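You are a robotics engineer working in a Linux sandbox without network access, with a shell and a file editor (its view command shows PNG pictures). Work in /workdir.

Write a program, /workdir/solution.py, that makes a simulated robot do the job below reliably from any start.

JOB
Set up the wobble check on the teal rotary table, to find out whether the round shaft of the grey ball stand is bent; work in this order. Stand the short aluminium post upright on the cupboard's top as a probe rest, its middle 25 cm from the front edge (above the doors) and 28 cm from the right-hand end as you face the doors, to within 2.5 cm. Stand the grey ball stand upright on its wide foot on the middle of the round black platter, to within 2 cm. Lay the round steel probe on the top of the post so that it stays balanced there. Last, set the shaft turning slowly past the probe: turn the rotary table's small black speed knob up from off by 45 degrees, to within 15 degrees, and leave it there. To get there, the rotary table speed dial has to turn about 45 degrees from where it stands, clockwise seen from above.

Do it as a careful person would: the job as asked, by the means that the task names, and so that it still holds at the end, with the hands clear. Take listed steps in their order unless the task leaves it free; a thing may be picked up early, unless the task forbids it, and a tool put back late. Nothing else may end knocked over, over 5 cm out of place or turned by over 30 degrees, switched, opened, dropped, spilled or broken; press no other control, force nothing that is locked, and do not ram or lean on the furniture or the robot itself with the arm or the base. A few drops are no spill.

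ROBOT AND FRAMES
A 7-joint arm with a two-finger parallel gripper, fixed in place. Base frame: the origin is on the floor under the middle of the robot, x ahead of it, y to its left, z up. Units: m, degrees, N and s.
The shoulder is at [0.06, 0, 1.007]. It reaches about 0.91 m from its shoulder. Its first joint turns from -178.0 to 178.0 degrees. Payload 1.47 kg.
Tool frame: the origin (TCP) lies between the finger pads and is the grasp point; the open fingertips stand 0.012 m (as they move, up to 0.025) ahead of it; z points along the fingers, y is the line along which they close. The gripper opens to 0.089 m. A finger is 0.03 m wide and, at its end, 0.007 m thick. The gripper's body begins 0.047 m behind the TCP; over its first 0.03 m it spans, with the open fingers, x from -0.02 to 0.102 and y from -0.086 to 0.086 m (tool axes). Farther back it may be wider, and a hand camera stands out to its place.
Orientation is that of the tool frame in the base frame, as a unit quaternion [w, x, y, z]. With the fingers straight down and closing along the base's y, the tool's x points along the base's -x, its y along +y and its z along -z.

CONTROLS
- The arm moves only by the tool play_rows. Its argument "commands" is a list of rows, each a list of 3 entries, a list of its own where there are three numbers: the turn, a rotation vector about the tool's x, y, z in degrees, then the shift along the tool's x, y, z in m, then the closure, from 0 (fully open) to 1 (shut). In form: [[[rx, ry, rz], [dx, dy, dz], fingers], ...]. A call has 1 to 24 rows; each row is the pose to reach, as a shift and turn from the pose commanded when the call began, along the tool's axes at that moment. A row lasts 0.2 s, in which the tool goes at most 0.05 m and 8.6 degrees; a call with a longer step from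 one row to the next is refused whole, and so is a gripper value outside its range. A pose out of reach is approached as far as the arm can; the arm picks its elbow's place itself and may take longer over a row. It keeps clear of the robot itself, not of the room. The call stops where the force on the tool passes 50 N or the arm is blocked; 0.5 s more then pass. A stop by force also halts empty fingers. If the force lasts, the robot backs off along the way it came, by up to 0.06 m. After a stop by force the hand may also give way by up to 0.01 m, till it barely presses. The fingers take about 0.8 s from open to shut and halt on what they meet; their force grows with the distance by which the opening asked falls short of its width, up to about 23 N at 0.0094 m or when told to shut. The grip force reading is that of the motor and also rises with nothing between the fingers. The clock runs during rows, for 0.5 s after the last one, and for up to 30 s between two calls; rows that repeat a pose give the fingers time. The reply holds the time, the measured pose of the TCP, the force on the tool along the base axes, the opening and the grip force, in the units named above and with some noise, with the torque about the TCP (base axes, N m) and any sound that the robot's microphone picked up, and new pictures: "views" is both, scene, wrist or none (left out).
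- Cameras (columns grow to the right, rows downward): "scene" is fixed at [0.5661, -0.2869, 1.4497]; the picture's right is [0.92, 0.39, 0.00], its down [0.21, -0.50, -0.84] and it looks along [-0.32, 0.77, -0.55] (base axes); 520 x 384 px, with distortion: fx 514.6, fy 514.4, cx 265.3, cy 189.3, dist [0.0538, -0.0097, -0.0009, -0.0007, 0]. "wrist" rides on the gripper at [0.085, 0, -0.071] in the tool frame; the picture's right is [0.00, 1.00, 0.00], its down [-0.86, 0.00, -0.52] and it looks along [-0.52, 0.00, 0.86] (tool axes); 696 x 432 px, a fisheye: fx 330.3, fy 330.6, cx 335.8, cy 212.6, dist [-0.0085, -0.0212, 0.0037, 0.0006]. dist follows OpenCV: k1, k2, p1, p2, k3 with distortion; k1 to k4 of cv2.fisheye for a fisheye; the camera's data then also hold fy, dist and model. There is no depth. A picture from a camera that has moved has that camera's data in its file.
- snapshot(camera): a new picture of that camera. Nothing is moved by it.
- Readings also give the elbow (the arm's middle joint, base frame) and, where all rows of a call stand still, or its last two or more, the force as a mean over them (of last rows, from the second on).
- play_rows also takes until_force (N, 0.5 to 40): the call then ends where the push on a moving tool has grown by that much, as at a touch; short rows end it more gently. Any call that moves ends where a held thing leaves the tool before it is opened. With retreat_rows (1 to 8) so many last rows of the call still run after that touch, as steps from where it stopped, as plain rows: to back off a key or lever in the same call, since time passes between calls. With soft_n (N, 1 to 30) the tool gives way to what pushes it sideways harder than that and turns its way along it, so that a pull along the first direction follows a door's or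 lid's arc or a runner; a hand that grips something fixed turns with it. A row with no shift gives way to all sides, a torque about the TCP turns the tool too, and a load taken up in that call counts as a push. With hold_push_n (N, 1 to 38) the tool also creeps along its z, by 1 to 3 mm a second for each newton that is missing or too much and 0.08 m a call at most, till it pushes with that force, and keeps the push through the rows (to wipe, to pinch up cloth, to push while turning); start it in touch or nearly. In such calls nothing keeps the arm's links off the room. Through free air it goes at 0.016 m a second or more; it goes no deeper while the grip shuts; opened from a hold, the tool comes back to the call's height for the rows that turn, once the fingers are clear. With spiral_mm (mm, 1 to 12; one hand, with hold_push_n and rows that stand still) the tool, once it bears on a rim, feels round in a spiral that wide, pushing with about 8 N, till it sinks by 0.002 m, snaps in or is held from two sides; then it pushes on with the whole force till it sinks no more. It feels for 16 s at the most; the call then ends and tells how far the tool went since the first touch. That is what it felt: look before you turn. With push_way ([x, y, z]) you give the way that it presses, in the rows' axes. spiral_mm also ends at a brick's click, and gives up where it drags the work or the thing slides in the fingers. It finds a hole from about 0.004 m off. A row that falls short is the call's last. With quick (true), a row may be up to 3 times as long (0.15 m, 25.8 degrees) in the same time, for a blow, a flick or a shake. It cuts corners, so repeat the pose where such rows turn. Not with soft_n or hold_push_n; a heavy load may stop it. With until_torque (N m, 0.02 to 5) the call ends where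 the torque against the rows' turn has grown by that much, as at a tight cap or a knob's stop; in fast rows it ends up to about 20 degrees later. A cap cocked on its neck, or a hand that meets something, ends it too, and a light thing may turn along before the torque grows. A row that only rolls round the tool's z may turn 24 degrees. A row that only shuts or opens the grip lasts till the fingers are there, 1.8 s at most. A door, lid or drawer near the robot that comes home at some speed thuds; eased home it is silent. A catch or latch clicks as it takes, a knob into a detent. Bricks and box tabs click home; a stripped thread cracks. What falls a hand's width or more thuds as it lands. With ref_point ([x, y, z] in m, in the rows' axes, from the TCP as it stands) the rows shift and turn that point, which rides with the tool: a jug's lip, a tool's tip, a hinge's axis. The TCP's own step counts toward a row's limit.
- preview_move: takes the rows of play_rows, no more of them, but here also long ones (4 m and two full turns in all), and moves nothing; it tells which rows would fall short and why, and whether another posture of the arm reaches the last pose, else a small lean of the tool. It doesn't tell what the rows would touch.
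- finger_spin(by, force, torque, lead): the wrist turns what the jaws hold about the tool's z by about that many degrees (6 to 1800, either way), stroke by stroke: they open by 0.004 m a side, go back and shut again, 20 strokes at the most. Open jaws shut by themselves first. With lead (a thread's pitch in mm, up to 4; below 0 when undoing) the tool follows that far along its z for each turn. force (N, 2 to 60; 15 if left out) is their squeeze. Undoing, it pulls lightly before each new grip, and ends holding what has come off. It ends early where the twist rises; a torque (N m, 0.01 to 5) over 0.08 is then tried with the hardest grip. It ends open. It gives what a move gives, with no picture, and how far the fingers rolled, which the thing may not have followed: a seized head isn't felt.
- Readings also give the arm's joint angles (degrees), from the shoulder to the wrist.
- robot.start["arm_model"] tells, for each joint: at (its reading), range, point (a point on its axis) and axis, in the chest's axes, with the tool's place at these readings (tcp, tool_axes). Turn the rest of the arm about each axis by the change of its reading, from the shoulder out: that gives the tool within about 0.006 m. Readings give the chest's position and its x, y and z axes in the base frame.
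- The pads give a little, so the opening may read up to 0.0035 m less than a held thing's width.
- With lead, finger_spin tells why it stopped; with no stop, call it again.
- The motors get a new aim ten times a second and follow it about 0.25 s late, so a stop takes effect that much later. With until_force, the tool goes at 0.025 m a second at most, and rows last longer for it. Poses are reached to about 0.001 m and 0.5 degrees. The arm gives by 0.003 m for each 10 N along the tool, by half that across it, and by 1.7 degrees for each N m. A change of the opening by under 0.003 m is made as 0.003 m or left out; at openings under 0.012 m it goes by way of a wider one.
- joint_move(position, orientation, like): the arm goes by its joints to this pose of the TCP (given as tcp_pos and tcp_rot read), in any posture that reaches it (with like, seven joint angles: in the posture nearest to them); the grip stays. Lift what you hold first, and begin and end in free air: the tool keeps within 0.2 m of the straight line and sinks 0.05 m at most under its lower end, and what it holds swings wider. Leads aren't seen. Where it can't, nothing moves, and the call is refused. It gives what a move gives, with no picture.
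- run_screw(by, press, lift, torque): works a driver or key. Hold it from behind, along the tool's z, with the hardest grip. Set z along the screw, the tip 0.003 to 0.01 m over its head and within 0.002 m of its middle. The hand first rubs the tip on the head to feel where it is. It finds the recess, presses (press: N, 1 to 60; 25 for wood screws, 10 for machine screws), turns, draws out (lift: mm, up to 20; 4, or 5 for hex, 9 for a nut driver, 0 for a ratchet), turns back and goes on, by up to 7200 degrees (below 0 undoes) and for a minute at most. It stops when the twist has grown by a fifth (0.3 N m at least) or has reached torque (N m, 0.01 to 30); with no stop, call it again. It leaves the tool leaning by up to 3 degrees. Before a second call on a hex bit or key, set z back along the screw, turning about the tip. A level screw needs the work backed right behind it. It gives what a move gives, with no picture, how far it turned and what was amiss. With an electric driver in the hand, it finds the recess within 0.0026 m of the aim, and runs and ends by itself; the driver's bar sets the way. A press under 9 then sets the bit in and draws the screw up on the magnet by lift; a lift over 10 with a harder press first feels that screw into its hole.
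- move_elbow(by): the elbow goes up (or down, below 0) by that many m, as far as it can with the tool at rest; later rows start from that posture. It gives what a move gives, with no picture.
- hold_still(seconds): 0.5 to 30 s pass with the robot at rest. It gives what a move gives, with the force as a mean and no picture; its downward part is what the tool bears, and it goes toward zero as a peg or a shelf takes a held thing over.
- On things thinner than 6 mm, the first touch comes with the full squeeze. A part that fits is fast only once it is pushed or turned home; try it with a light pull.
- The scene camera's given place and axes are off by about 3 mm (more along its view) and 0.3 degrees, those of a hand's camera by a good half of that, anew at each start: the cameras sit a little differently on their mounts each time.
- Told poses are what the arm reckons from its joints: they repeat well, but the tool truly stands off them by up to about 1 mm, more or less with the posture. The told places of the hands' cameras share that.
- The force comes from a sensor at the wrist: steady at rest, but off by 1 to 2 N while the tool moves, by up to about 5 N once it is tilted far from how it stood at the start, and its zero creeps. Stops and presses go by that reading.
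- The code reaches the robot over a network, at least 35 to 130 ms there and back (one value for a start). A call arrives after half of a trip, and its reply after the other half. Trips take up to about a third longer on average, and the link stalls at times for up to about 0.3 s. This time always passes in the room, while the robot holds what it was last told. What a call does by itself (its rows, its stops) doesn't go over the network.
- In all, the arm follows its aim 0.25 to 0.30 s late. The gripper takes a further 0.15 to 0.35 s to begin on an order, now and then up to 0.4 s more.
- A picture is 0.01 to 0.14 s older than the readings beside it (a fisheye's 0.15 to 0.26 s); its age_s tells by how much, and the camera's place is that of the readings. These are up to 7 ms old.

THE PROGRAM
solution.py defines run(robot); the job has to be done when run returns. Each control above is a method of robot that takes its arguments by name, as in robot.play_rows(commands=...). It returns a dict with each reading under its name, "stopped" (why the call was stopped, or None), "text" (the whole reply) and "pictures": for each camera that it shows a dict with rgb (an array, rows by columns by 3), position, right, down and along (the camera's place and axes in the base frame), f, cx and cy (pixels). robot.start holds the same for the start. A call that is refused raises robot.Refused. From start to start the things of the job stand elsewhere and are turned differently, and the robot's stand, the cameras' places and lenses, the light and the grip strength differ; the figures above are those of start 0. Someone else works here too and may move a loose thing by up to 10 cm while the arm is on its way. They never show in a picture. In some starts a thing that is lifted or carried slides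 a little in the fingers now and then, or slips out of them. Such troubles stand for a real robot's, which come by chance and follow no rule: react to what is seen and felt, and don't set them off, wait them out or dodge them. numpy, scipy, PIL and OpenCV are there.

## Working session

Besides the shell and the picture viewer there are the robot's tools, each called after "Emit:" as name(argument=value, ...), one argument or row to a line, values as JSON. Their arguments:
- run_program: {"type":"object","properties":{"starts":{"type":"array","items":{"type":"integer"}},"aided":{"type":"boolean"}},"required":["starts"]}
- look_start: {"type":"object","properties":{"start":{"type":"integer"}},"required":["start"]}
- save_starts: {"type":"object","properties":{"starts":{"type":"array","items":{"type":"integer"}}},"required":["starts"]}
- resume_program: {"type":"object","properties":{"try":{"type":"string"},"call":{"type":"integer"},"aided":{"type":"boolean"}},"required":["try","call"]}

Start 0 reads:
clock: 0.0
tcp_pos: [0.1464, 0.3633, 1.2067]
tcp_rot: [0.0, 0.0, 1.0, 0.0]
ft_force: [0.0, 0.0, 0.0]
moment: [0.0, 0.0, 0.0]
width: 0.0889
gripper_force: 0.0
joint angles: [76.3, -14.1, 0.3, 91.6, 0.0, 102.5, -103.4]
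elbow: [0.0551, -0.02, 1.3039]
chest position: [-0.0, 0.0001, 1.007]
chest axes: [[1.0, -0.0004, 0.0], [0.0004, 1.0, 0.0], [0.0, 0.0, 1.0]]
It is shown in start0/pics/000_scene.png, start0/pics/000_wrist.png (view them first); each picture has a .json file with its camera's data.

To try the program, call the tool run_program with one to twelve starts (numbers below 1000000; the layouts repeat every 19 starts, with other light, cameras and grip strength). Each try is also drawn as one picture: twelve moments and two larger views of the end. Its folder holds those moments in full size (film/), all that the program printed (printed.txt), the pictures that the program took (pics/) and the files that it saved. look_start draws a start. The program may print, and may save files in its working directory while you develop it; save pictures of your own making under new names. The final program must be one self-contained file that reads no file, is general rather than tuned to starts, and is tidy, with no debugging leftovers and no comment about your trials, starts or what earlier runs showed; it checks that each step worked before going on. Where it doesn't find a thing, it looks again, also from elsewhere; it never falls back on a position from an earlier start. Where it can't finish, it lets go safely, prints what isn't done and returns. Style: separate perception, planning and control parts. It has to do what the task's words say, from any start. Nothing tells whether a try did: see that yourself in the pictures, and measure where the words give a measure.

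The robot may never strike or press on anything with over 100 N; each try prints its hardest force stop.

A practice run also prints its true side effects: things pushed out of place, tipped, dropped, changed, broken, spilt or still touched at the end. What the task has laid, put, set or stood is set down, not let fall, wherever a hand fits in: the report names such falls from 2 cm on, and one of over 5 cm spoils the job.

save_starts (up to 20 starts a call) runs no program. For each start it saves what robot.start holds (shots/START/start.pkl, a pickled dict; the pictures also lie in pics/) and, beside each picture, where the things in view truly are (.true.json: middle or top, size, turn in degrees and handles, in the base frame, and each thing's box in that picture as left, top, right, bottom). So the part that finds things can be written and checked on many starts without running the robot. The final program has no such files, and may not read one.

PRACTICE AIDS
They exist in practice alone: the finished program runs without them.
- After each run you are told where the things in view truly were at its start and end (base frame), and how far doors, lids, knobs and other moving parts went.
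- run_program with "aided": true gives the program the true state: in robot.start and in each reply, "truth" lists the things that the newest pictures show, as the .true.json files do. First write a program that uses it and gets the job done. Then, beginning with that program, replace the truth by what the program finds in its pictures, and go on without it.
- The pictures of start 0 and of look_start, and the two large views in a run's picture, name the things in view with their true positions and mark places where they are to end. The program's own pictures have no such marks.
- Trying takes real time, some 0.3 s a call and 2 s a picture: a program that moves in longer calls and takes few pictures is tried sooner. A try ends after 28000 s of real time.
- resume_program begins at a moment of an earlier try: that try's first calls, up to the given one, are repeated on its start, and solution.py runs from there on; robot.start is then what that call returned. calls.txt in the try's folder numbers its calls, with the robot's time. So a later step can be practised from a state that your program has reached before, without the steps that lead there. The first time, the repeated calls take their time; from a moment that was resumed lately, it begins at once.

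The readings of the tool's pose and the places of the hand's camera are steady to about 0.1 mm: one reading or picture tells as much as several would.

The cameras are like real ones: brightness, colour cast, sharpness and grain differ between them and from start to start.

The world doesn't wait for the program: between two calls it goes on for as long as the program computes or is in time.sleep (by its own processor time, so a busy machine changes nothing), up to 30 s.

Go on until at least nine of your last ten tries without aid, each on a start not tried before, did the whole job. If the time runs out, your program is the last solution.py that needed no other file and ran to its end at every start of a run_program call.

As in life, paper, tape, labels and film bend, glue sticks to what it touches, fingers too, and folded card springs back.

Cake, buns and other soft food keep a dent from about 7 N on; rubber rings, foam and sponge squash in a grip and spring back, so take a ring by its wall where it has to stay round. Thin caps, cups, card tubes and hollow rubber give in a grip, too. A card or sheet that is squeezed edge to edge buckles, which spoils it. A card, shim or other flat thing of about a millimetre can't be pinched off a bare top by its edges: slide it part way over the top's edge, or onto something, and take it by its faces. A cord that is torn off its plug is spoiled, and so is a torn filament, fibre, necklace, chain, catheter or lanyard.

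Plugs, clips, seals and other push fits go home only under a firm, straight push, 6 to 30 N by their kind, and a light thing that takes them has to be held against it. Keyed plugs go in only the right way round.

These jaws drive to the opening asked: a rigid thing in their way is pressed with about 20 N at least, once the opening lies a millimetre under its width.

```bash
cd /workdir && ls -laR . | head -50 && cat start0/pics/*.json && nproc && free -g && python3 -c "import cv2, scipy, numpy; print(cv2.__version__, scipy.__version__, numpy.__version__)"
```

```text
.:
total 16
drwxr-xr-x  4 agent agent 4096 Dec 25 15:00 .
drwxr-xr-x 22 root  root  4096 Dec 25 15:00 ..
drwxr-xr-x  2 agent agent 4096 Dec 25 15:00 pics
drwxr-xr-x  3 agent agent 4096 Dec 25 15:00 start0

./pics:
total 8
drwxr-xr-x 2 agent agent 4096 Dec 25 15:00 .
drwxr-xr-x 4 agent agent 4096 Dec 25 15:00 ..

./start0:
total 12
drwxr-xr-x 3 agent agent 4096 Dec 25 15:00 .
drwxr-xr-x 4 agent agent 4096 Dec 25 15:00 ..
drwxr-xr-x 2 agent agent 4096 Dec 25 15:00 pics

./start0/pics:
total 596
drwxr-xr-x 2 agent agent   4096 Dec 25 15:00 .
drwxr-xr-x 3 agent agent   4096 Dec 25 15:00 ..
-rw-r--r-- 1 agent agent    278 Jan  1  1970 000_scene.json
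-rw-r--r-- 1 agent agent 229191 Jan  1  1970 000_scene.png
-rw-r--r-- 1 agent agent    270 Jan  1  1970 000_wrist.json
-rw-r--r-- 1 agent agent 364098 Jan  1  1970 000_wrist.png
{"position": [0.5661, -0.2869, 1.4497], "right": [0.9227, 0.3855, 0.0], "down": [0.2101, -0.5029, -0.8384], "along": [-0.3232, 0.7736, -0.5451], "f": 514.6, "cx": 265.3, "cy": 189.3, "fy": 514.4, "dist": [0.0538, -0.0097, -0.0009, -0.0007, 0], "model": "radial", "age_s": 0.093}{"position": [0.0623, 0.3632, 1.2771], "right": [-0.0009, 1.0, -0.0005], "down": [0.8551, 0.001, 0.5186], "along": [0.5186, -0.0, -0.8551], "f": 330.3, "cx": 335.8, "cy": 212.6, "fy": 330.6, "dist": [-0.0085, -0.0212, 0.0037, 0.0006], "model": "fisheye", "age_s": 0.172}2
               total        used        free      shared  buff/cache   available
Mem:               3           0           3           0           0           3
Swap:              0           0           0
4.12.0 1.16.1 2.3.5
```

View /workdir/start0/pics/000_scene.png

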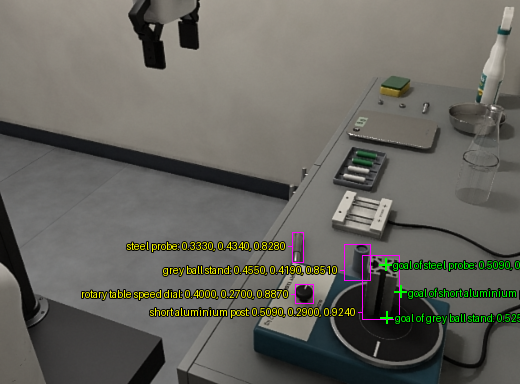

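View /workdir/start0/pics/000_wrist.png

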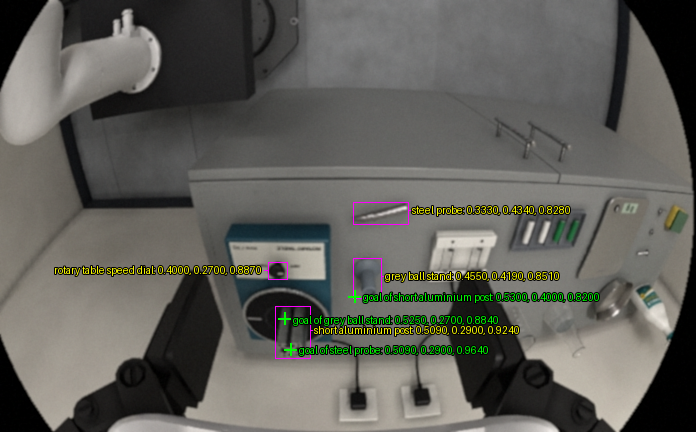

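Emit:
save_starts(
  starts=[0,1,2,3,4,5,6,7,8,9,10,11,12,13,14,15,16,17,18],
)

```text
shots/0: start.pkl, pics/000_scene.true.json, pics/000_wrist.true.json
shots/1: start.pkl, pics/000_scene.true.json, pics/000_wrist.true.json
shots/2: start.pkl, pics/000_scene.true.json, pics/000_wrist.true.json
shots/3: start.pkl, pics/000_scene.true.json, pics/000_wrist.true.json
shots/4: start.pkl, pics/000_scene.true.json, pics/000_wrist.true.json
shots/5: start.pkl, pics/000_scene.true.json, pics/000_wrist.true.json
shots/6: start.pkl, pics/000_scene.true.json, pics/000_wrist.true.json
shots/7: start.pkl, pics/000_scene.true.json, pics/000_wrist.true.json
shots/8: start.pkl, pics/000_scene.true.json, pics/000_wrist.true.json
shots/9: start.pkl, pics/000_scene.true.json, pics/000_wrist.true.json
shots/10: start.pkl, pics/000_scene.true.json, pics/000_wrist.true.json
shots/11: start.pkl, pics/000_scene.true.json, pics/000_wrist.true.json
shots/12: start.pkl, pics/000_scene.true.json, pics/000_wrist.true.json
shots/13: start.pkl, pics/000_scene.true.json, pics/000_wrist.true.json
shots/14: start.pkl, pics/000_scene.true.json, pics/000_wrist.true.json
shots/15: start.pkl, pics/000_scene.true.json, pics/000_wrist.true.json
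shots/16: start.pkl, pics/000_scene.true.json, pics/000_wrist.true.json
shots/17: start.pkl, pics/000_scene.true.json, pics/000_wrist.true.json
shots/18: start.pkl, pics/000_scene.true.json, pics/000_wrist.true.json
```

```bash
cd /workdir && ls -R shots/0 && cat shots/0/pics/*.true.json && python3 -c "
import pickle
d=pickle.load(open('shots/0/start.pkl','rb'))
for k,v in d.items():
    if k=='pictures':
        for c,p in v.items():
            print(c,{a:(b.shape if hasattr(b,'shape') else b) for a,b in p.items()})
    else: print(k,repr(v))
"
```

```text
shots/0:
pics
start.pkl

shots/0/pics:
000_scene.json
000_scene.png
000_scene.true.json
000_wrist.json
000_wrist.png
000_wrist.true.json
{"time_s": 0.0, "things": [{"name": "short aluminium post", "centre": [0.509, 0.29, 0.924], "size": [0.04, 0.04, 0.08], "yaw": 97.0, "tilt": 0, "foot_top_z": [0.884, 0.964], "box": [362, 255, 399, 319]}, {"name": "side cupboard top", "top": [0.506, 0.77, 0.82], "size": [1.29, 0.45], "yaw": -90.0}, {"name": "grey ball stand", "centre": [0.455, 0.419, 0.851], "size": [0.052, 0.052, 0.062], "yaw": 151.0, "tilt": 0, "foot_top_z": [0.82, 0.882], "box": [344, 244, 370, 280]}, {"name": "platter top", "top": [0.525, 0.27, 0.884], "size": [0.1, 0.1], "yaw": 180.0}, {"name": "steel probe", "centre": [0.333, 0.434, 0.828], "size": [0.088, 0.016, 0.016], "yaw": 106.0, "tilt": 0, "foot_top_z": [0.82, 0.836], "box": [292, 232, 303, 262]}, {"name": "short post top", "top": [0.509, 0.29, 0.964], "size": [0.036, 0.036], "yaw": 85.0}, {"name": "rotary table speed dial", "centre": [0.4, 0.27, 0.887], "handles": [[0.4, 0.27, 0.891]], "moves": "turns", "axis": [0.0, 0.0, -1.0], "pivot": [0.4, 0.27, 0.875], "now": 0.0, "shut_open": [0.0, 180.0], "box": [295, 284, 313, 303]}]}{"time_s": 0.0, "things": [{"name":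 "short aluminium post", "centre": [0.509, 0.29, 0.924], "size": [0.04, 0.04, 0.08], "yaw": 97.0, "tilt": 0, "foot_top_z": [0.884, 0.964], "box": [275, 306, 310, 358]}, {"name": "side cupboard top", "top": [0.506, 0.77, 0.82], "size": [1.29, 0.45], "yaw": -90.0}, {"name": "grey ball stand", "centre": [0.455, 0.419, 0.851], "size": [0.052, 0.052, 0.062], "yaw": 151.0, "tilt": 0, "foot_top_z": [0.82, 0.882], "box": [353, 258, 381, 298]}, {"name": "platter top", "top": [0.525, 0.27, 0.884], "size": [0.1, 0.1], "yaw": 180.0}, {"name": "steel probe", "centre": [0.333, 0.434, 0.828], "size": [0.088, 0.016, 0.016], "yaw": 106.0, "tilt": 0, "foot_top_z": [0.82, 0.836], "box": [353, 202, 408, 224]}, {"name": "short post top", "top": [0.509, 0.29, 0.964], "size": [0.036, 0.036], "yaw": 85.0}, {"name": "rotary table speed dial", "centre": [0.4, 0.27, 0.887], "handles": [[0.4, 0.27, 0.891]], "moves": "turns", "axis": [0.0, 0.0, -1.0], "pivot": [0.4, 0.27, 0.875], "now": 0.0, "shut_open": [0.0, 180.0], "box": [268, 262, 287, 279]}]}stopped None
text 'clock: 0.0\ntcp_pos: [0.1464, 0.3633, 1.2067]\ntcp_rot: [0.0, 0.0, 1.0, 0.0]\nft_force: [0.0, 0.0, 0.0]\nmoment: [0.0, 0.0, 0.0]\nwidth: 0.0889\ngripper_force: 0.0\njoint angles: [76.3, -14.1, 0.3, 91.6, 0.0, 102.5, -103.4]\nelbow: [0.0551, -0.02, 1.3039]\nchest position: [-0.0, 0.0001, 1.007]\nchest axes: [[1.0, -0.0004, 0.0], [0.0004, 1.0, 0.0], [0.0, 0.0, 1.0]]'
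clock 0.0
tcp_pos [0.1464, 0.3633, 1.2067]
tcp_rot [0.0, 0.0, 1.0, 0.0]
ft_force [0.0, 0.0, 0.0]
moment [0.0, 0.0, 0.0]
width 0.0889
gripper_force 0.0
joint angles [76.3, -14.1, 0.3, 91.6, 0.0, 102.5, -103.4]
elbow [0.0551, -0.02, 1.3039]
chest position [-0.0, 0.0001, 1.007]
chest axes [[1.0, -0.0004, 0.0], [0.0004, 1.0, 0.0], [0.0, 0.0, 1.0]]
scene {'position': (3,), 'right': (3,), 'down': (3,), 'along': (3,), 'f': 514.6, 'cx': 265.3, 'cy': 189.3, 'fy': 514.4, 'dist': (5,), 'model': 'radial', 'age_s': 0.093, 'rgb': (384, 520, 3)}
wrist {'position': (3,), 'right': (3,), 'down': (3,), 'along': (3,), 'f': 330.3, 'cx': 335.8, 'cy': 212.6, 'fy': 330.6, 'dist': (4,), 'model': 'fisheye', 'age_s': 0.172, 'rgb': (432, 696, 3)}
arm_model {'at': [76.32, -14.07, 0.28, 91.61, 0.05, 102.47, -103.43], 'range': [[-175.0, 175.0], [-116.0, 118.0], [-175.0, 175.0], [-3.0, 181.0], [-175.0, 175.0], [-95.0, 178.0], [-175.0, 175.0]], 'point': [[0.06, 0.0, 0.0], [0.06, 0.0, 0.0], [0.0432, -0.0692, 0.2842], [0.055, -0.0197, 0.297], [0.1285, 0.2894, 0.4465], [0.1285, 0.2894, 0.4465], [0.1461, 0.3633, 0.3495]], 'axis': [[0.0, 0.0, 1.0], [-0.9716, 0.2366, 0.0], [-0.0575, -0.2361, 0.97], [-0.9727, 0.232, -0.0012], [0.2263, 0.9499, 0.2157], [-0.9728, 0.2318, -0.0003], [0.0003, -0.0003, -1.0]], 'slides': [False, False, False, False, False, False, False], 'tcp': [0.1462, 0.3633, 0.1997], 'tool_axes': [[-1.0, -0.0004, -0.0003], [-0.0004, 1.0, -0.0003], [0.0003, -0.0003, -1.0]]}
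```

```bash
cd /workdir && mkdir -p dev && cat > dev/tab.py <<'E'
import pickle,json,numpy as np
for s in range(19):
    d=pickle.load(open(f'shots/{s}/start.pkl','rb'))
    T={}
    seen={}
    for c in ('scene','wrist'):
        for t in json.load(open(f'shots/{s}/pics/000_{c}.true.json'))['things']:
            T[t['name']]=t; seen.setdefault(t['name'],[]).append(c[0])
    print('---',s,'tcp',d['tcp_pos'],d['tcp_rot'],'chest',d['chest position'],'scene',d['pictures']['scene']['position'],d['pictures']['scene']['along'], d['joint angles'])
    for n,t in T.items():
        print('   ',n,''.join(seen[n]),{k:v for k,v in t.items() if k not in('name','box','moves','shut_open','axis')})
E
python3 dev/tab.py
```

```text
--- 0 tcp [0.1464, 0.3633, 1.2067] [0.0, 0.0, 1.0, 0.0] chest [-0.0, 0.0001, 1.007] scene [ 0.5661 -0.2869  1.4497] [-0.3232  0.7736 -0.5451] [76.3, -14.1, 0.3, 91.6, 0.0, 102.5, -103.4]
    short aluminium post sw {'centre': [0.509, 0.29, 0.924], 'size': [0.04, 0.04, 0.08], 'yaw': 97.0, 'tilt': 0, 'foot_top_z': [0.884, 0.964]}
    side cupboard top sw {'top': [0.506, 0.77, 0.82], 'size': [1.29, 0.45], 'yaw': -90.0}
    grey ball stand sw {'centre': [0.455, 0.419, 0.851], 'size': [0.052, 0.052, 0.062], 'yaw': 151.0, 'tilt': 0, 'foot_top_z': [0.82, 0.882]}
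    platter top sw {'top': [0.525, 0.27, 0.884], 'size': [0.1, 0.1], 'yaw': 180.0}
    steel probe sw {'centre': [0.333, 0.434, 0.828], 'size': [0.088, 0.016, 0.016], 'yaw': 106.0, 'tilt': 0, 'foot_top_z': [0.82, 0.836]}
    short post top sw {'top': [0.509, 0.29, 0.964], 'size': [0.036, 0.036], 'yaw': 85.0}
    rotary table speed dial sw {'centre': [0.4, 0.27, 0.887], 'handles': [[0.4, 0.27, 0.891]], 'pivot': [0.4, 0.27, 0.875], 'now': 0.0}
--- 1 tcp [0.3067, 0.0929, 1.1558] [0.0, 0.0, 1.0, 0.0] chest [0.0001, 0.0002, 1.0068] scene [-0.0393  1.0034  1.7493] [ 0.3566 -0.6559 -0.6653] [65.5, -44.2, -23.7, 117.6, -16.8, 103.4, -136.0]
    short aluminium post sw {'centre': [0.492, 0.263, 0.924], 'size': [0.04, 0.04, 0.08], 'yaw': -111.0, 'tilt': 0, 'foot_top_z': [0.884, 0.964]}
    side cupboard top sw {'top': [0.506, 0.77, 0.82], 'size': [1.29, 0.45], 'yaw': -90.0}
    grey ball stand sw {'centre': [0.455, 0.423, 0.851], 'size': [0.052, 0.052, 0.062], 'yaw': -155.0, 'tilt': 0, 'foot_top_z': [0.82, 0.882]}
    platter top sw {'top': [0.525, 0.27, 0.884], 'size': [0.1, 0.1], 'yaw': 180.0}
    steel probe sw {'centre': [0.363, 0.45, 0.828], 'size': [0.088, 0.016, 0.016], 'yaw': 12.0, 'tilt': 0, 'foot_top_z': [0.82, 0.836]}
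    short post top sw {'top': [0.492, 0.263, 0.964], 'size': [0.036, 0.036], 'yaw': -123.0}
    rotary table speed dial sw {'centre': [0.4, 0.27, 0.887], 'handles': [[0.4, 0.27, 0.891]], 'pivot': [0.4, 0.27, 0.875], 'now': 0.0}
    rotary table platter sw {'centre': [0.525, 0.27, 0.88], 'pivot': [0.525, 0.27, 0.876], 'now': 0.0}
    rotary table sw {'centre': [0.48, 0.27, 0.847], 'size': [0.26, 0.17, 0.054], 'yaw': 180.0, 'tilt': 0, 'foot_top_z': [0.82, 0.874]}
--- 2 tcp [0.4573, -0.0747, 1.2096] [0.0, -0.001, 1.0, 0.0] chest [-0.0, 0.0001, 1.0067] scene [0.5053 0.8696 1.487 ] [-0.0921 -0.7635 -0.6392] [-113.9, -40.7, 57.8, 81.8, 38.1, 116.8, 135.9]
    short aluminium post sw {'centre': [0.499, 0.292, 0.924], 'size': [0.04, 0.04, 0.08], 'yaw': 34.0, 'tilt': 0, 'foot_top_z': [0.884, 0.964]}
    side cupboard top sw {'top': [0.506, 0.77, 0.82], 'size': [1.29, 0.45], 'yaw': -90.0}
    grey ball stand sw {'centre': [0.441, 0.408, 0.851], 'size': [0.052, 0.052, 0.062], 'yaw': 159.0, 'tilt': 0, 'foot_top_z': [0.82, 0.882]}
    platter top sw {'top': [0.525, 0.27, 0.884], 'size': [0.1, 0.1], 'yaw': 180.0}
    steel probe sw {'centre': [0.35, 0.45, 0.828], 'size': [0.088, 0.016, 0.016], 'yaw': -90.0, 'tilt': 0, 'foot_top_z': [0.82, 0.836]}
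    short post top sw {'top': [0.499, 0.292, 0.964], 'size': [0.036, 0.036], 'yaw': 22.0}
    rotary table speed dial sw {'centre': [0.4, 0.27, 0.887], 'handles': [[0.4, 0.27, 0.891]], 'pivot': [0.4, 0.27, 0.875], 'now': 0.0}
--- 3 tcp [0.1799, 0.4194, 1.197] [0.0, 0.0, 1.0, 0.0] chest [0.0001, -0.0, 1.0068] scene [0.5913 0.7447 1.5674] [-0.3546 -0.6391 -0.6824] [73.5, -2.7, 0.6, 81.7, 0.0, 101.0, -105.9]
    short aluminium post sw {'centre': [0.508, 0.158, 0.924], 'size': [0.04, 0.04, 0.08], 'yaw': -2.0, 'tilt': 0, 'foot_top_z': [0.884, 0.964]}
    side cupboard top sw {'top': [0.506, 0.67, 0.82], 'size': [1.29, 0.45], 'yaw': -90.0}
    grey ball stand sw {'centre': [0.453, 0.362, 0.851], 'size': [0.052, 0.052, 0.062], 'yaw': 97.0, 'tilt': 0, 'foot_top_z': [0.82, 0.882]}
    platter top sw {'top': [0.525, 0.17, 0.884], 'size': [0.1, 0.1], 'yaw': 180.0}
    steel probe sw {'centre': [0.36, 0.331, 0.828], 'size': [0.088, 0.016, 0.016], 'yaw': 55.0, 'tilt': 0, 'foot_top_z': [0.82, 0.836]}
    short post top sw {'top': [0.508, 0.158, 0.964], 'size': [0.036, 0.036], 'yaw': -14.0}
    rotary table speed dial sw {'centre': [0.4, 0.17, 0.887], 'handles': [[0.4, 0.17, 0.891]], 'pivot': [0.4, 0.17, 0.875], 'now': 0.0}
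    right charger spring contact sw {'centre': [0.396, 0.462, 0.844], 'now': -0.0}
    battery charger sw {'centre': [0.42, 0.49, 0.833], 'size': [0.1, 0.115, 0.027], 'yaw': 180.0, 'tilt': 0, 'foot_top_z': [0.82, 0.847]}
--- 4 tcp [0.3804, -0.0698, 1.1447] [0.0, 0.0, 1.0, 0.0] chest [0.0, -0.0, 1.0072] scene [0.095  0.7565 1.4718] [ 0.3523 -0.7116 -0.6079] [-81.7, -43.2, 40.5, 111.1, 27.1, 102.9, 136.8]
    short aluminium post sw {'centre': [0.527, 0.255, 0.924], 'size': [0.04, 0.04, 0.08], 'yaw': -138.0, 'tilt': 0, 'foot_top_z': [0.884, 0.964]}
    side cupboard top sw {'top': [0.506, 0.72, 0.82], 'size': [1.29, 0.45], 'yaw': -90.0}
    grey ball stand sw {'centre': [0.456, 0.362, 0.851], 'size': [0.052, 0.052, 0.062], 'yaw': -107.0, 'tilt': 0, 'foot_top_z': [0.82, 0.882]}
    platter top sw {'top': [0.525, 0.22, 0.884], 'size': [0.1, 0.1], 'yaw': 180.0}
    steel probe sw {'centre': [0.358, 0.389, 0.828], 'size': [0.088, 0.016, 0.016], 'yaw': 44.0, 'tilt': 0, 'foot_top_z': [0.82, 0.836]}
    short post top sw {'top': [0.527, 0.255, 0.964], 'size': [0.036, 0.036], 'yaw': -150.0}
    rotary table speed dial sw {'centre': [0.4, 0.22, 0.887], 'handles': [[0.4, 0.22, 0.891]], 'pivot': [0.4, 0.22, 0.875], 'now': 0.0}
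    rotary table platter sw {'centre': [0.525, 0.22, 0.88], 'pivot': [0.525, 0.22, 0.876], 'now': -0.0}
    rotary table sw {'centre': [0.48, 0.22, 0.847], 'size': [0.26, 0.17, 0.054], 'yaw': 180.0, 'tilt': 0, 'foot_top_z': [0.82, 0.874]}
--- 5 tcp [0.2901, 0.2954, 1.1973] [0.0, 0.0, 1.0, 0.0] chest [-0.0, 0.0001, 1.0069] scene [ 0.2724 -0.3145  1.5284] [ 0.1027  0.771  -0.6285] [51.6, -14.7, 0.3, 93.9, 0.1, 100.8, -128.0]
    short aluminium post sw {'centre': [0.485, 0.247, 0.924], 'size': [0.04, 0.04, 0.08], 'yaw': 90.0, 'tilt': 0, 'foot_top_z': [0.884, 0.964]}
    side cupboard top sw {'top': [0.506, 0.72, 0.82], 'size': [1.29, 0.45], 'yaw': -90.0}
    grey ball stand sw {'centre': [0.404, 0.366, 0.851], 'size': [0.052, 0.052, 0.062], 'yaw': 18.0, 'tilt': 0, 'foot_top_z': [0.82, 0.882]}
    platter top sw {'top': [0.525, 0.22, 0.884], 'size': [0.1, 0.1], 'yaw': 180.0}
    steel probe sw {'centre': [0.34, 0.381, 0.828], 'size': [0.088, 0.016, 0.016], 'yaw': 81.0, 'tilt': 0, 'foot_top_z': [0.82, 0.836]}
    short post top sw {'top': [0.485, 0.247, 0.964], 'size': [0.036, 0.036], 'yaw': 78.0}
    rotary table speed dial sw {'centre': [0.4, 0.22, 0.887], 'handles': [[0.4, 0.22, 0.891]], 'pivot': [0.4, 0.22, 0.875], 'now': 0.0}
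    rotary table platter sw {'centre': [0.525, 0.22, 0.88], 'pivot': [0.525, 0.22, 0.876], 'now': -0.0}
    rotary table sw {'centre': [0.48, 0.22, 0.847], 'size': [0.26, 0.17, 0.054], 'yaw': 180.0, 'tilt': 0, 'foot_top_z': [0.82, 0.874]}
--- 6 tcp [0.3913, 0.0149, 1.152] [0.0, 0.0, 1.0, 0.0] chest [0.0001, -0.0001, 1.0069] scene [-0.0313  0.7326  1.945 ] [ 0.3863 -0.4124 -0.8251] [-77.0, -47.9, 43.0, 108.3, 32.2, 107.8, 145.9]
    short aluminium post sw {'centre': [0.513, 0.244, 0.924], 'size': [0.04, 0.04, 0.08], 'yaw': -17.0, 'tilt': 0, 'foot_top_z': [0.884, 0.964]}
    side cupboard top sw {'top': [0.506, 0.72, 0.82], 'size': [1.29, 0.45], 'yaw': -90.0}
    grey ball stand sw {'centre': [0.479, 0.436, 0.851], 'size': [0.052, 0.052, 0.062], 'yaw': -13.0, 'tilt': 0, 'foot_top_z': [0.82, 0.882]}
    platter top sw {'top': [0.525, 0.22, 0.884], 'size': [0.1, 0.1], 'yaw': 180.0}
    steel probe sw {'centre': [0.352, 0.413, 0.828], 'size': [0.088, 0.016, 0.016], 'yaw': -4.0, 'tilt': 0, 'foot_top_z': [0.82, 0.836]}
    short post top sw {'top': [0.513, 0.244, 0.964], 'size': [0.036, 0.036], 'yaw': -29.0}
    rotary table speed dial sw {'centre': [0.4, 0.22, 0.887], 'handles': [[0.4, 0.22, 0.891]], 'pivot': [0.4, 0.22, 0.875], 'now': 0.0}
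    rotary table platter sw {'centre': [0.525, 0.22, 0.88], 'pivot': [0.525, 0.22, 0.876], 'now': -0.0}
    rotary table sw {'centre': [0.48, 0.22, 0.847], 'size': [0.26, 0.17, 0.054], 'yaw': 180.0, 'tilt': 0, 'foot_top_z': [0.82, 0.874]}
--- 7 tcp [0.331, 0.3237, 1.1776] [0.0, 0.0, 1.0, 0.0] chest [0.0001, -0.0002, 1.0071] scene [ 0.2432 -0.2596  1.5828] [ 0.1869  0.6923 -0.697 ] [49.1, -7.1, 0.8, 89.8, 0.1, 97.2, -130.1]
    short aluminium post sw {'centre': [0.579, 0.227, 0.924], 'size': [0.04, 0.04, 0.08], 'yaw': 111.0, 'tilt': 0, 'foot_top_z': [0.884, 0.964]}
    side cupboard top sw {'top': [0.506, 0.72, 0.82], 'size': [1.29, 0.45], 'yaw': -90.0}
    grey ball stand sw {'centre': [0.494, 0.42, 0.851], 'size': [0.052, 0.052, 0.062], 'yaw': -73.0, 'tilt': 0, 'foot_top_z': [0.82, 0.882]}
    platter top sw {'top': [0.525, 0.22, 0.884], 'size': [0.1, 0.1], 'yaw': 180.0}
    steel probe sw {'centre': [0.4, 0.401, 0.828], 'size': [0.088, 0.016, 0.016], 'yaw': -76.0, 'tilt': 0, 'foot_top_z': [0.82, 0.836]}
    short post top sw {'top': [0.579, 0.227, 0.964], 'size': [0.036, 0.036], 'yaw': 99.0}
    rotary table speed dial sw {'centre': [0.4, 0.22, 0.887], 'handles': [[0.4, 0.22, 0.891]], 'pivot': [0.4, 0.22, 0.875], 'now': 0.0}
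    rotary table platter sw {'centre': [0.525, 0.22, 0.88], 'pivot': [0.525, 0.22, 0.876], 'now': -0.0}
    rotary table sw {'centre': [0.48, 0.22, 0.847], 'size': [0.26, 0.17, 0.054], 'yaw': 180.0, 'tilt': 0, 'foot_top_z': [0.82, 0.874]}
    battery charger sw {'centre': [0.42, 0.54, 0.833], 'size': [0.1, 0.115, 0.027], 'yaw': -180.0, 'tilt': 0, 'foot_top_z': [0.82, 0.847]}
--- 8 tcp [0.3045, 0.4069, 1.1613] [0.001, 0.002, 1.0, 0.0] chest [-0.0, -0.0001, 1.0071] scene [ 0.5894 -0.2019  1.6063] [-0.3416  0.5759 -0.7427] [56.0, 2.4, 3.2, 82.0, -0.2, 95.5, -120.7]
    short aluminium post sw {'centre': [0.497, 0.219, 0.924], 'size': [0.04, 0.04, 0.08], 'yaw': -72.0, 'tilt': 0, 'foot_top_z': [0.884, 0.964]}
    side cupboard top sw {'top': [0.506, 0.72, 0.82], 'size': [1.29, 0.45], 'yaw': -90.0}
    grey ball stand sw {'centre': [0.457, 0.398, 0.851], 'size': [0.052, 0.052, 0.062], 'yaw': -79.0, 'tilt': 0, 'foot_top_z': [0.82, 0.882]}
    platter top sw {'top': [0.525, 0.22, 0.884], 'size': [0.1, 0.1], 'yaw': 180.0}
    steel probe sw {'centre': [0.392, 0.39, 0.828], 'size': [0.088, 0.016, 0.016], 'yaw': 101.0, 'tilt': 0, 'foot_top_z': [0.82, 0.836]}
    short post top sw {'top': [0.497, 0.219, 0.964], 'size': [0.036, 0.036], 'yaw': -84.0}
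    rotary table speed dial sw {'centre': [0.4, 0.22, 0.887], 'handles': [[0.4, 0.22, 0.891]], 'pivot': [0.4, 0.22, 0.875], 'now': 0.0}
    battery charger sw {'centre': [0.42, 0.54, 0.833], 'size': [0.1, 0.115, 0.027], 'yaw': 180.0, 'tilt': 0, 'foot_top_z': [0.82, 0.847]}
    rotary table platter sw {'centre': [0.525, 0.22, 0.88], 'pivot': [0.525, 0.22, 0.876], 'now': 0.0}
    rotary table sw {'centre': [0.48, 0.22, 0.847], 'size': [0.26, 0.17, 0.054], 'yaw': 180.0, 'tilt': 0, 'foot_top_z': [0.82, 0.874]}
    white rechargeable battery sw {'centre': [0.37, 0.672, 0.831], 'size': [0.05, 0.014, 0.014], 'yaw': 180.0, 'tilt': 15, 'foot_top_z': [0.822, 0.84]}
--- 9 tcp [0.1398, 0.366, 1.2382] [-0.001, 0.0, 1.0, 0.0] chest [0.0, -0.0002, 1.0069] scene [0.5531 0.8117 1.5025] [-0.3085 -0.7339 -0.6052] [77.0, -10.7, 0.5, 82.5, 0.2, 108.2, -102.4]
    short aluminium post sw {'centre': [0.522, 0.154, 0.924], 'size': [0.04, 0.04, 0.08], 'yaw': -53.0, 'tilt': 0, 'foot_top_z': [0.884, 0.964]}
    grey ball stand sw {'centre': [0.446, 0.327, 0.851], 'size': [0.052, 0.052, 0.062], 'yaw': 107.0, 'tilt': 0, 'foot_top_z': [0.82, 0.882]}
    platter top sw {'top': [0.525, 0.17, 0.884], 'size': [0.1, 0.1], 'yaw': 180.0}
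    steel probe sw {'centre': [0.371, 0.333, 0.828], 'size': [0.088, 0.016, 0.016], 'yaw': 110.0, 'tilt': 0, 'foot_top_z': [0.82, 0.836]}
    short post top sw {'top': [0.522, 0.154, 0.964], 'size': [0.036, 0.036], 'yaw': -65.0}
    rotary table speed dial sw {'centre': [0.4, 0.17, 0.887], 'handles': [[0.4, 0.17, 0.891]], 'pivot': [0.4, 0.17, 0.875], 'now': 0.0}
--- 10 tcp [0.186, 0.3922, 1.1993] [0.0, 0.001, 1.0, 0.0] chest [-0.0, -0.0001, 1.0069] scene [0.4927 0.8073 1.5682] [-0.2045 -0.6918 -0.6926] [71.4, -7.3, 0.8, 86.3, 0.1, 101.0, -107.8]
    short aluminium post sw {'centre': [0.519, 0.277, 0.924], 'size': [0.04, 0.04, 0.08], 'yaw': 84.0, 'tilt': 0, 'foot_top_z': [0.884, 0.964]}
    side cupboard top sw {'top': [0.506, 0.72, 0.82], 'size': [1.29, 0.45], 'yaw': -90.0}
    grey ball stand sw {'centre': [0.462, 0.382, 0.851], 'size': [0.052, 0.052, 0.062], 'yaw': -148.0, 'tilt': 0, 'foot_top_z': [0.82, 0.882]}
    platter top sw {'top': [0.525, 0.22, 0.884], 'size': [0.1, 0.1], 'yaw': 180.0}
    steel probe sw {'centre': [0.384, 0.402, 0.828], 'size': [0.088, 0.016, 0.016], 'yaw': -86.0, 'tilt': 0, 'foot_top_z': [0.82, 0.836]}
    short post top sw {'top': [0.519, 0.277, 0.964], 'size': [0.036, 0.036], 'yaw': 72.0}
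    rotary table speed dial sw {'centre': [0.4, 0.22, 0.887], 'handles': [[0.4, 0.22, 0.891]], 'pivot': [0.4, 0.22, 0.875], 'now': 0.0}
    right charger spring contact sw {'centre': [0.396, 0.512, 0.844], 'now': -0.0}
--- 11 tcp [0.3724, 0.0584, 1.2324] [-0.001, 0.002, 1.0, -0.001] chest [0.0001, 0.0002, 1.0068] scene [-0.2684  0.5314  1.8789] [ 0.5595 -0.2973 -0.7737] [91.7, -39.8, -40.6, 91.1, -28.2, 118.2, -135.7]
    short aluminium post sw {'centre': [0.5, 0.263, 0.924], 'size': [0.04, 0.04, 0.08], 'yaw': 147.0, 'tilt': 0, 'foot_top_z': [0.884, 0.964]}
    side cupboard top sw {'top': [0.506, 0.72, 0.82], 'size': [1.29, 0.45], 'yaw': -90.0}
    grey ball stand sw {'centre': [0.439, 0.352, 0.851], 'size': [0.052, 0.052, 0.062], 'yaw': 84.0, 'tilt': 0, 'foot_top_z': [0.82, 0.882]}
    platter top sw {'top': [0.525, 0.22, 0.884], 'size': [0.1, 0.1], 'yaw': 180.0}
    steel probe sw {'centre': [0.315, 0.389, 0.828], 'size': [0.088, 0.016, 0.016], 'yaw': 145.0, 'tilt': 0, 'foot_top_z': [0.82, 0.836]}
    short post top sw {'top': [0.5, 0.263, 0.964], 'size': [0.036, 0.036], 'yaw': 135.0}
    rotary table speed dial sw {'centre': [0.4, 0.22, 0.887], 'handles': [[0.4, 0.22, 0.891]], 'pivot': [0.4, 0.22, 0.875], 'now': 0.0}
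    rotary table platter sw {'centre': [0.525, 0.22, 0.88], 'pivot': [0.525, 0.22, 0.876], 'now': -0.0}
    rotary table sw {'centre': [0.48, 0.22, 0.847], 'size': [0.26, 0.17, 0.054], 'yaw': 180.0, 'tilt': 0, 'foot_top_z': [0.82, 0.874]}
--- 12 tcp [0.1739, 0.4029, 1.141] [0.0, 0.002, 1.0, -0.001] chest [0.0, 0.0, 1.0071] scene [ 0.2346 -0.3317  1.4846] [ 0.1612  0.8061 -0.5695] [72.8, -9.8, 1.3, 98.9, 0.2, 91.0, -105.8]
    short aluminium post sw {'centre': [0.522, 0.246, 0.924], 'size': [0.04, 0.04, 0.08], 'yaw': 132.0, 'tilt': 0, 'foot_top_z': [0.884, 0.964]}
    side cupboard top sw {'top': [0.506, 0.72, 0.82], 'size': [1.29, 0.45], 'yaw': -90.0}
    grey ball stand sw {'centre': [0.482, 0.429, 0.851], 'size': [0.052, 0.052, 0.062], 'yaw': -77.0, 'tilt': 0, 'foot_top_z': [0.82, 0.882]}
    platter top sw {'top': [0.525, 0.22, 0.884], 'size': [0.1, 0.1], 'yaw': 180.0}
    steel probe sw {'centre': [0.368, 0.394, 0.828], 'size': [0.088, 0.016, 0.016], 'yaw': 13.0, 'tilt': 0, 'foot_top_z': [0.82, 0.836]}
    short post top sw {'top': [0.522, 0.246, 0.964], 'size': [0.036, 0.036], 'yaw': 120.0}
    rotary table speed dial sw {'centre': [0.4, 0.22, 0.887], 'handles': [[0.4, 0.22, 0.891]], 'pivot': [0.4, 0.22, 0.875], 'now': 0.0}
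    battery charger sw {'centre': [0.42, 0.54, 0.833], 'size': [0.1, 0.115, 0.027], 'yaw': 180.0, 'tilt': 0, 'foot_top_z': [0.82, 0.847]}
--- 13 tcp [0.3406, 0.4113, 1.1445] [0.0, 0.001, 1.0, 0.001] chest [-0.0, -0.0002, 1.0073] scene [ 0.5303 -0.2878  1.545 ] [-0.2681  0.6897 -0.6726] [55.0, 6.4, 0.8, 80.0, -0.1, 93.5, -124.2]
    short aluminium post sw {'centre': [0.489, 0.221, 0.924], 'size': [0.04, 0.04, 0.08], 'yaw': -20.0, 'tilt': 0, 'foot_top_z': [0.884, 0.964]}
    side cupboard top sw {'top': [0.506, 0.72, 0.82], 'size': [1.29, 0.45], 'yaw': -90.0}
    grey ball stand sw {'centre': [0.432, 0.392, 0.851], 'size': [0.052, 0.052, 0.062], 'yaw': -56.0, 'tilt': 0, 'foot_top_z': [0.82, 0.882]}
    platter top sw {'top': [0.525, 0.22, 0.884], 'size': [0.1, 0.1], 'yaw': 180.0}
    steel probe sw {'centre': [0.35, 0.4, 0.828], 'size': [0.088, 0.016, 0.016], 'yaw': -90.0, 'tilt': 0, 'foot_top_z': [0.82, 0.836]}
    short post top sw {'top': [0.489, 0.221, 0.964], 'size': [0.036, 0.036], 'yaw': -32.0}
    rotary table speed dial sw {'centre': [0.4, 0.22, 0.887], 'handles': [[0.4, 0.22, 0.891]], 'pivot': [0.4, 0.22, 0.875], 'now': 0.0}
    battery charger sw {'centre': [0.42, 0.54, 0.833], 'size': [0.1, 0.115, 0.027], 'yaw': 180.0, 'tilt': 0, 'foot_top_z': [0.82, 0.847]}
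    rotary table platter sw {'centre': [0.525, 0.22, 0.88], 'pivot': [0.525, 0.22, 0.876], 'now': -0.0}
    rotary table sw {'centre': [0.48, 0.22, 0.847], 'size': [0.26, 0.17, 0.054], 'yaw': 180.0, 'tilt': 0, 'foot_top_z': [0.82, 0.874]}
    white rechargeable battery ssww {'centre': [0.37, 0.712, 0.831], 'size': [0.05, 0.014, 0.014], 'yaw': 180.0, 'tilt': 15, 'foot_top_z': [0.822, 0.84]}
    charger cord sw {'centre': [0.624, 0.53, 0.84], 'corners': [[0.727, 0.5, 0.92], [0.727, 0.5, 0.891], [0.472, 0.54, 0.829], [0.472, 0.54, 0.829]], 'top_z': 0.92}
    rotary table plug sw {'centre': [0.738, 0.36, 0.95], 'size': [0.036, 0.04, 0.043], 'yaw': -90.0, 'tilt': 90, 'foot_top_z': [0.93, 0.97]}
    charger plug sw {'centre': [0.738, 0.5, 0.95], 'size': [0.036, 0.04, 0.043], 'yaw': -90.0, 'tilt': 90, 'foot_top_z': [0.93, 0.97]}
--- 14 tcp [0.1328, 0.3746, 1.2029] [0.0, 0.0, 1.0, 0.0] chest [0.0, 0.0001, 1.007] scene [ 0.4376 -0.3621  1.4308] [-0.1473  0.8403 -0.5216] [77.4, -12.9, 1.3, 91.1, 0.3, 101.7, -101.3]
    short aluminium post sw {'centre': [0.525, 0.22, 0.924], 'size': [0.04, 0.04, 0.08], 'yaw': 180.0, 'tilt': 0, 'foot_top_z': [0.884, 0.964]}
    side cupboard top sw {'top': [0.506, 0.72, 0.82], 'size': [1.29, 0.45], 'yaw': -90.0}
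    grey ball stand sw {'centre': [0.482, 0.426, 0.851], 'size': [0.052, 0.052, 0.062], 'yaw': 162.0, 'tilt': 0, 'foot_top_z': [0.82, 0.882]}
    platter top sw {'top': [0.525, 0.22, 0.884], 'size': [0.1, 0.1], 'yaw': 180.0}
    steel probe sw {'centre': [0.395, 0.409, 0.828], 'size': [0.088, 0.016, 0.016], 'yaw': 42.0, 'tilt': 0, 'foot_top_z': [0.82, 0.836]}
    short post top sw {'top': [0.525, 0.22, 0.964], 'size': [0.036, 0.036], 'yaw': 168.0}
    rotary table speed dial sw {'centre': [0.4, 0.22, 0.887], 'handles': [[0.4, 0.22, 0.891]], 'pivot': [0.4, 0.22, 0.875], 'now': 0.0}
--- 15 tcp [0.4373, -0.0512, 1.1513] [0.0, 0.001, 1.0, 0.0] chest [-0.0, 0.0001, 1.0068] scene [-0.2586  0.8498  1.6985] [ 0.5806 -0.537  -0.612 ] [-94.8, -43.0, 52.2, 101.0, 34.0, 105.7, 138.9]
    short aluminium post sw {'centre': [0.525, 0.253, 0.924], 'size': [0.04, 0.04, 0.08], 'yaw': 156.0, 'tilt': 0, 'foot_top_z': [0.884, 0.964]}
    side cupboard top sw {'top': [0.506, 0.72, 0.82], 'size': [1.29, 0.45], 'yaw': -90.0}
    grey ball stand sw {'centre': [0.454, 0.356, 0.851], 'size': [0.052, 0.052, 0.062], 'yaw': -157.0, 'tilt': 0, 'foot_top_z': [0.82, 0.882]}
    platter top sw {'top': [0.525, 0.22, 0.884], 'size': [0.1, 0.1], 'yaw': 180.0}
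    steel probe sw {'centre': [0.35, 0.4, 0.828], 'size': [0.088, 0.016, 0.016], 'yaw': -90.0, 'tilt': 0, 'foot_top_z': [0.82, 0.836]}
    short post top sw {'top': [0.525, 0.253, 0.964], 'size': [0.036, 0.036], 'yaw': 144.0}
    rotary table speed dial sw {'centre': [0.4, 0.22, 0.887], 'handles': [[0.4, 0.22, 0.891]], 'pivot': [0.4, 0.22, 0.875], 'now': 0.0}
    rotary table platter sw {'centre': [0.525, 0.22, 0.88], 'pivot': [0.525, 0.22, 0.876], 'now': -0.0}
    rotary table sw {'centre': [0.48, 0.22, 0.847], 'size': [0.26, 0.17, 0.054], 'yaw': 180.0, 'tilt': 0, 'foot_top_z': [0.82, 0.874]}
--- 16 tcp [0.3046, 0.0998, 1.1987] [0.0, 0.0, 1.0, 0.0] chest [-0.0001, 0.0001, 1.007] scene [ 0.754  -0.256   1.4666] [-0.4969  0.6186 -0.6087] [64.2, -39.1, -21.7, 107.9, -14.2, 108.5, -137.6]
    short aluminium post sw {'centre': [0.575, 0.282, 0.924], 'size': [0.04, 0.04, 0.08], 'yaw': 73.0, 'tilt': 0, 'foot_top_z': [0.884, 0.964]}
    side cupboard top sw {'top': [0.202, 0.584, 0.82], 'size': [1.29, 0.45], 'yaw': -45.0}
    grey ball stand sw {'centre': [0.396, 0.365, 0.851], 'size': [0.052, 0.052, 0.062], 'yaw': 121.0, 'tilt': 0, 'foot_top_z': [0.82, 0.882]}
    platter top sw {'top': [0.569, 0.244, 0.884], 'size': [0.1, 0.1], 'yaw': -135.0}
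    steel probe sw {'centre': [0.344, 0.271, 0.828], 'size': [0.088, 0.016, 0.016], 'yaw': -131.0, 'tilt': 0, 'foot_top_z': [0.82, 0.836]}
    short post top sw {'top': [0.575, 0.282, 0.964], 'size': [0.036, 0.036], 'yaw': 61.0}
    rotary table speed dial sw {'centre': [0.481, 0.156, 0.887], 'handles': [[0.481, 0.156, 0.891]], 'pivot': [0.481, 0.156, 0.875], 'now': 0.0}
    rotary table sw {'centre': [0.537, 0.212, 0.847], 'size': [0.26, 0.17, 0.054], 'yaw': -135.0, 'tilt': 0, 'foot_top_z': [0.82, 0.874]}
    rotary table platter sw {'centre': [0.569, 0.244, 0.88], 'pivot': [0.569, 0.244, 0.876], 'now': -0.0}
--- 17 tcp [0.3772, 0.0803, 1.1605] [-0.001, 0.0, 1.0, 0.0] chest [-0.0001, 0.0001, 1.007] scene [0.1748 0.8795 1.4449] [ 0.2451 -0.805  -0.5402] [72.2, -36.1, -35.8, 108.5, -20.5, 101.5, -142.2]
    short aluminium post sw {'centre': [0.525, 0.22, 0.924], 'size': [0.04, 0.04, 0.08], 'yaw': 180.0, 'tilt': 0, 'foot_top_z': [0.884, 0.964]}
    side cupboard top sw {'top': [0.506, 0.72, 0.82], 'size': [1.29, 0.45], 'yaw': -90.0}
    grey ball stand sw {'centre': [0.489, 0.417, 0.851], 'size': [0.052, 0.052, 0.062], 'yaw': -146.0, 'tilt': 0, 'foot_top_z': [0.82, 0.882]}
    platter top sw {'top': [0.525, 0.22, 0.884], 'size': [0.1, 0.1], 'yaw': 180.0}
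    steel probe sw {'centre': [0.391, 0.408, 0.828], 'size': [0.088, 0.016, 0.016], 'yaw': 152.0, 'tilt': 0, 'foot_top_z': [0.82, 0.836]}
    short post top sw {'top': [0.525, 0.22, 0.964], 'size': [0.036, 0.036], 'yaw': 168.0}
    rotary table speed dial sw {'centre': [0.4, 0.22, 0.887], 'handles': [[0.4, 0.22, 0.891]], 'pivot': [0.4, 0.22, 0.875], 'now': 0.0}
    rotary table platter sw {'centre': [0.525, 0.22, 0.88], 'pivot': [0.525, 0.22, 0.876], 'now': -0.0}
    rotary table sw {'centre': [0.48, 0.22, 0.847], 'size': [0.26, 0.17, 0.054], 'yaw': 180.0, 'tilt': 0, 'foot_top_z': [0.82, 0.874]}
--- 18 tcp [0.3566, 0.1611, 1.2426] [0.0, 0.001, 1.0, 0.0] chest [0.0001, -0.0001, 1.0069] scene [0.0823 0.6566 1.6508] [ 0.3397 -0.4952 -0.7996] [72.6, -21.0, -29.8, 87.3, -11.0, 110.8, -139.5]
    short aluminium post sw {'centre': [0.531, 0.31, 0.924], 'size': [0.04, 0.04, 0.08], 'yaw': 171.0, 'tilt': 0, 'foot_top_z': [0.884, 0.964]}
    side cupboard top sw {'top': [0.506, 0.77, 0.82], 'size': [1.29, 0.45], 'yaw': -90.0}
    grey ball stand sw {'centre': [0.464, 0.418, 0.851], 'size': [0.052, 0.052, 0.062], 'yaw': -74.0, 'tilt': 0, 'foot_top_z': [0.82, 0.882]}
    platter top sw {'top': [0.525, 0.27, 0.884], 'size': [0.1, 0.1], 'yaw': 180.0}
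    steel probe sw {'centre': [0.35, 0.45, 0.828], 'size': [0.088, 0.016, 0.016], 'yaw': -90.0, 'tilt': 0, 'foot_top_z': [0.82, 0.836]}
    short post top sw {'top': [0.531, 0.31, 0.964], 'size': [0.036, 0.036], 'yaw': 159.0}
    rotary table speed dial sw {'centre': [0.4, 0.27, 0.887], 'handles': [[0.4, 0.27, 0.891]], 'pivot': [0.4, 0.27, 0.875], 'now': 0.0}
    rotary table platter sw {'centre': [0.525, 0.27, 0.88], 'pivot': [0.525, 0.27, 0.876], 'now': -0.0}
    rotary table sw {'centre': [0.48, 0.27, 0.847], 'size': [0.26, 0.17, 0.054], 'yaw': 180.0, 'tilt': 0, 'foot_top_z': [0.82, 0.874]}
```

```bash
cd /workdir && cat > dev/mont.py <<'E'
import pickle,numpy as np,cv2
for c in ('scene','wrist'):
  for g,rng in enumerate([range(0,6),range(6,12),range(12,19)]):
    ims=[]
    for s in rng:
        d=pickle.load(open(f'shots/{s}/start.pkl','rb'))
        im=d['pictures'][c]['rgb'][:,:,::-1].copy()
        cv2.putText(im,str(s),(5,25),0,0.8,(0,255,255),2)
        ims.append(im)
    n=3 if c=='scene' else 2
    while len(ims)%n: ims.append(ims[0]*0)
    print([i.shape for i in ims])
    cv2.imwrite(f'dev/m_{c}_{g}.png',np.vstack([np.hstack(ims[i:i+n]) for i in range(0,len(ims),n)]))
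E
python3 dev/mont.py
```

```text
[(384, 520, 3), (384, 520, 3), (384, 520, 3), (384, 520, 3), (384, 520, 3), (384, 520, 3)]
[(384, 520, 3), (384, 520, 3), (384, 520, 3), (384, 520, 3), (384, 520, 3), (384, 520, 3)]
[(384, 520, 3), (384, 520, 3), (384, 520, 3), (384, 520, 3), (384, 520, 3), (384, 520, 3), (384, 520, 3), (384, 520, 3), (384, 520, 3)]
[(432, 696, 3), (432, 696, 3), (432, 696, 3), (432, 696, 3), (432, 696, 3), (432, 696, 3)]
[(432, 696, 3), (432, 696, 3), (432, 696, 3), (432, 696, 3), (432, 696, 3), (432, 696, 3)]
[(432, 696, 3), (432, 696, 3), (432, 696, 3), (432, 696, 3), (432, 696, 3), (432, 696, 3), (432, 696, 3), (432, 696, 3)]
```

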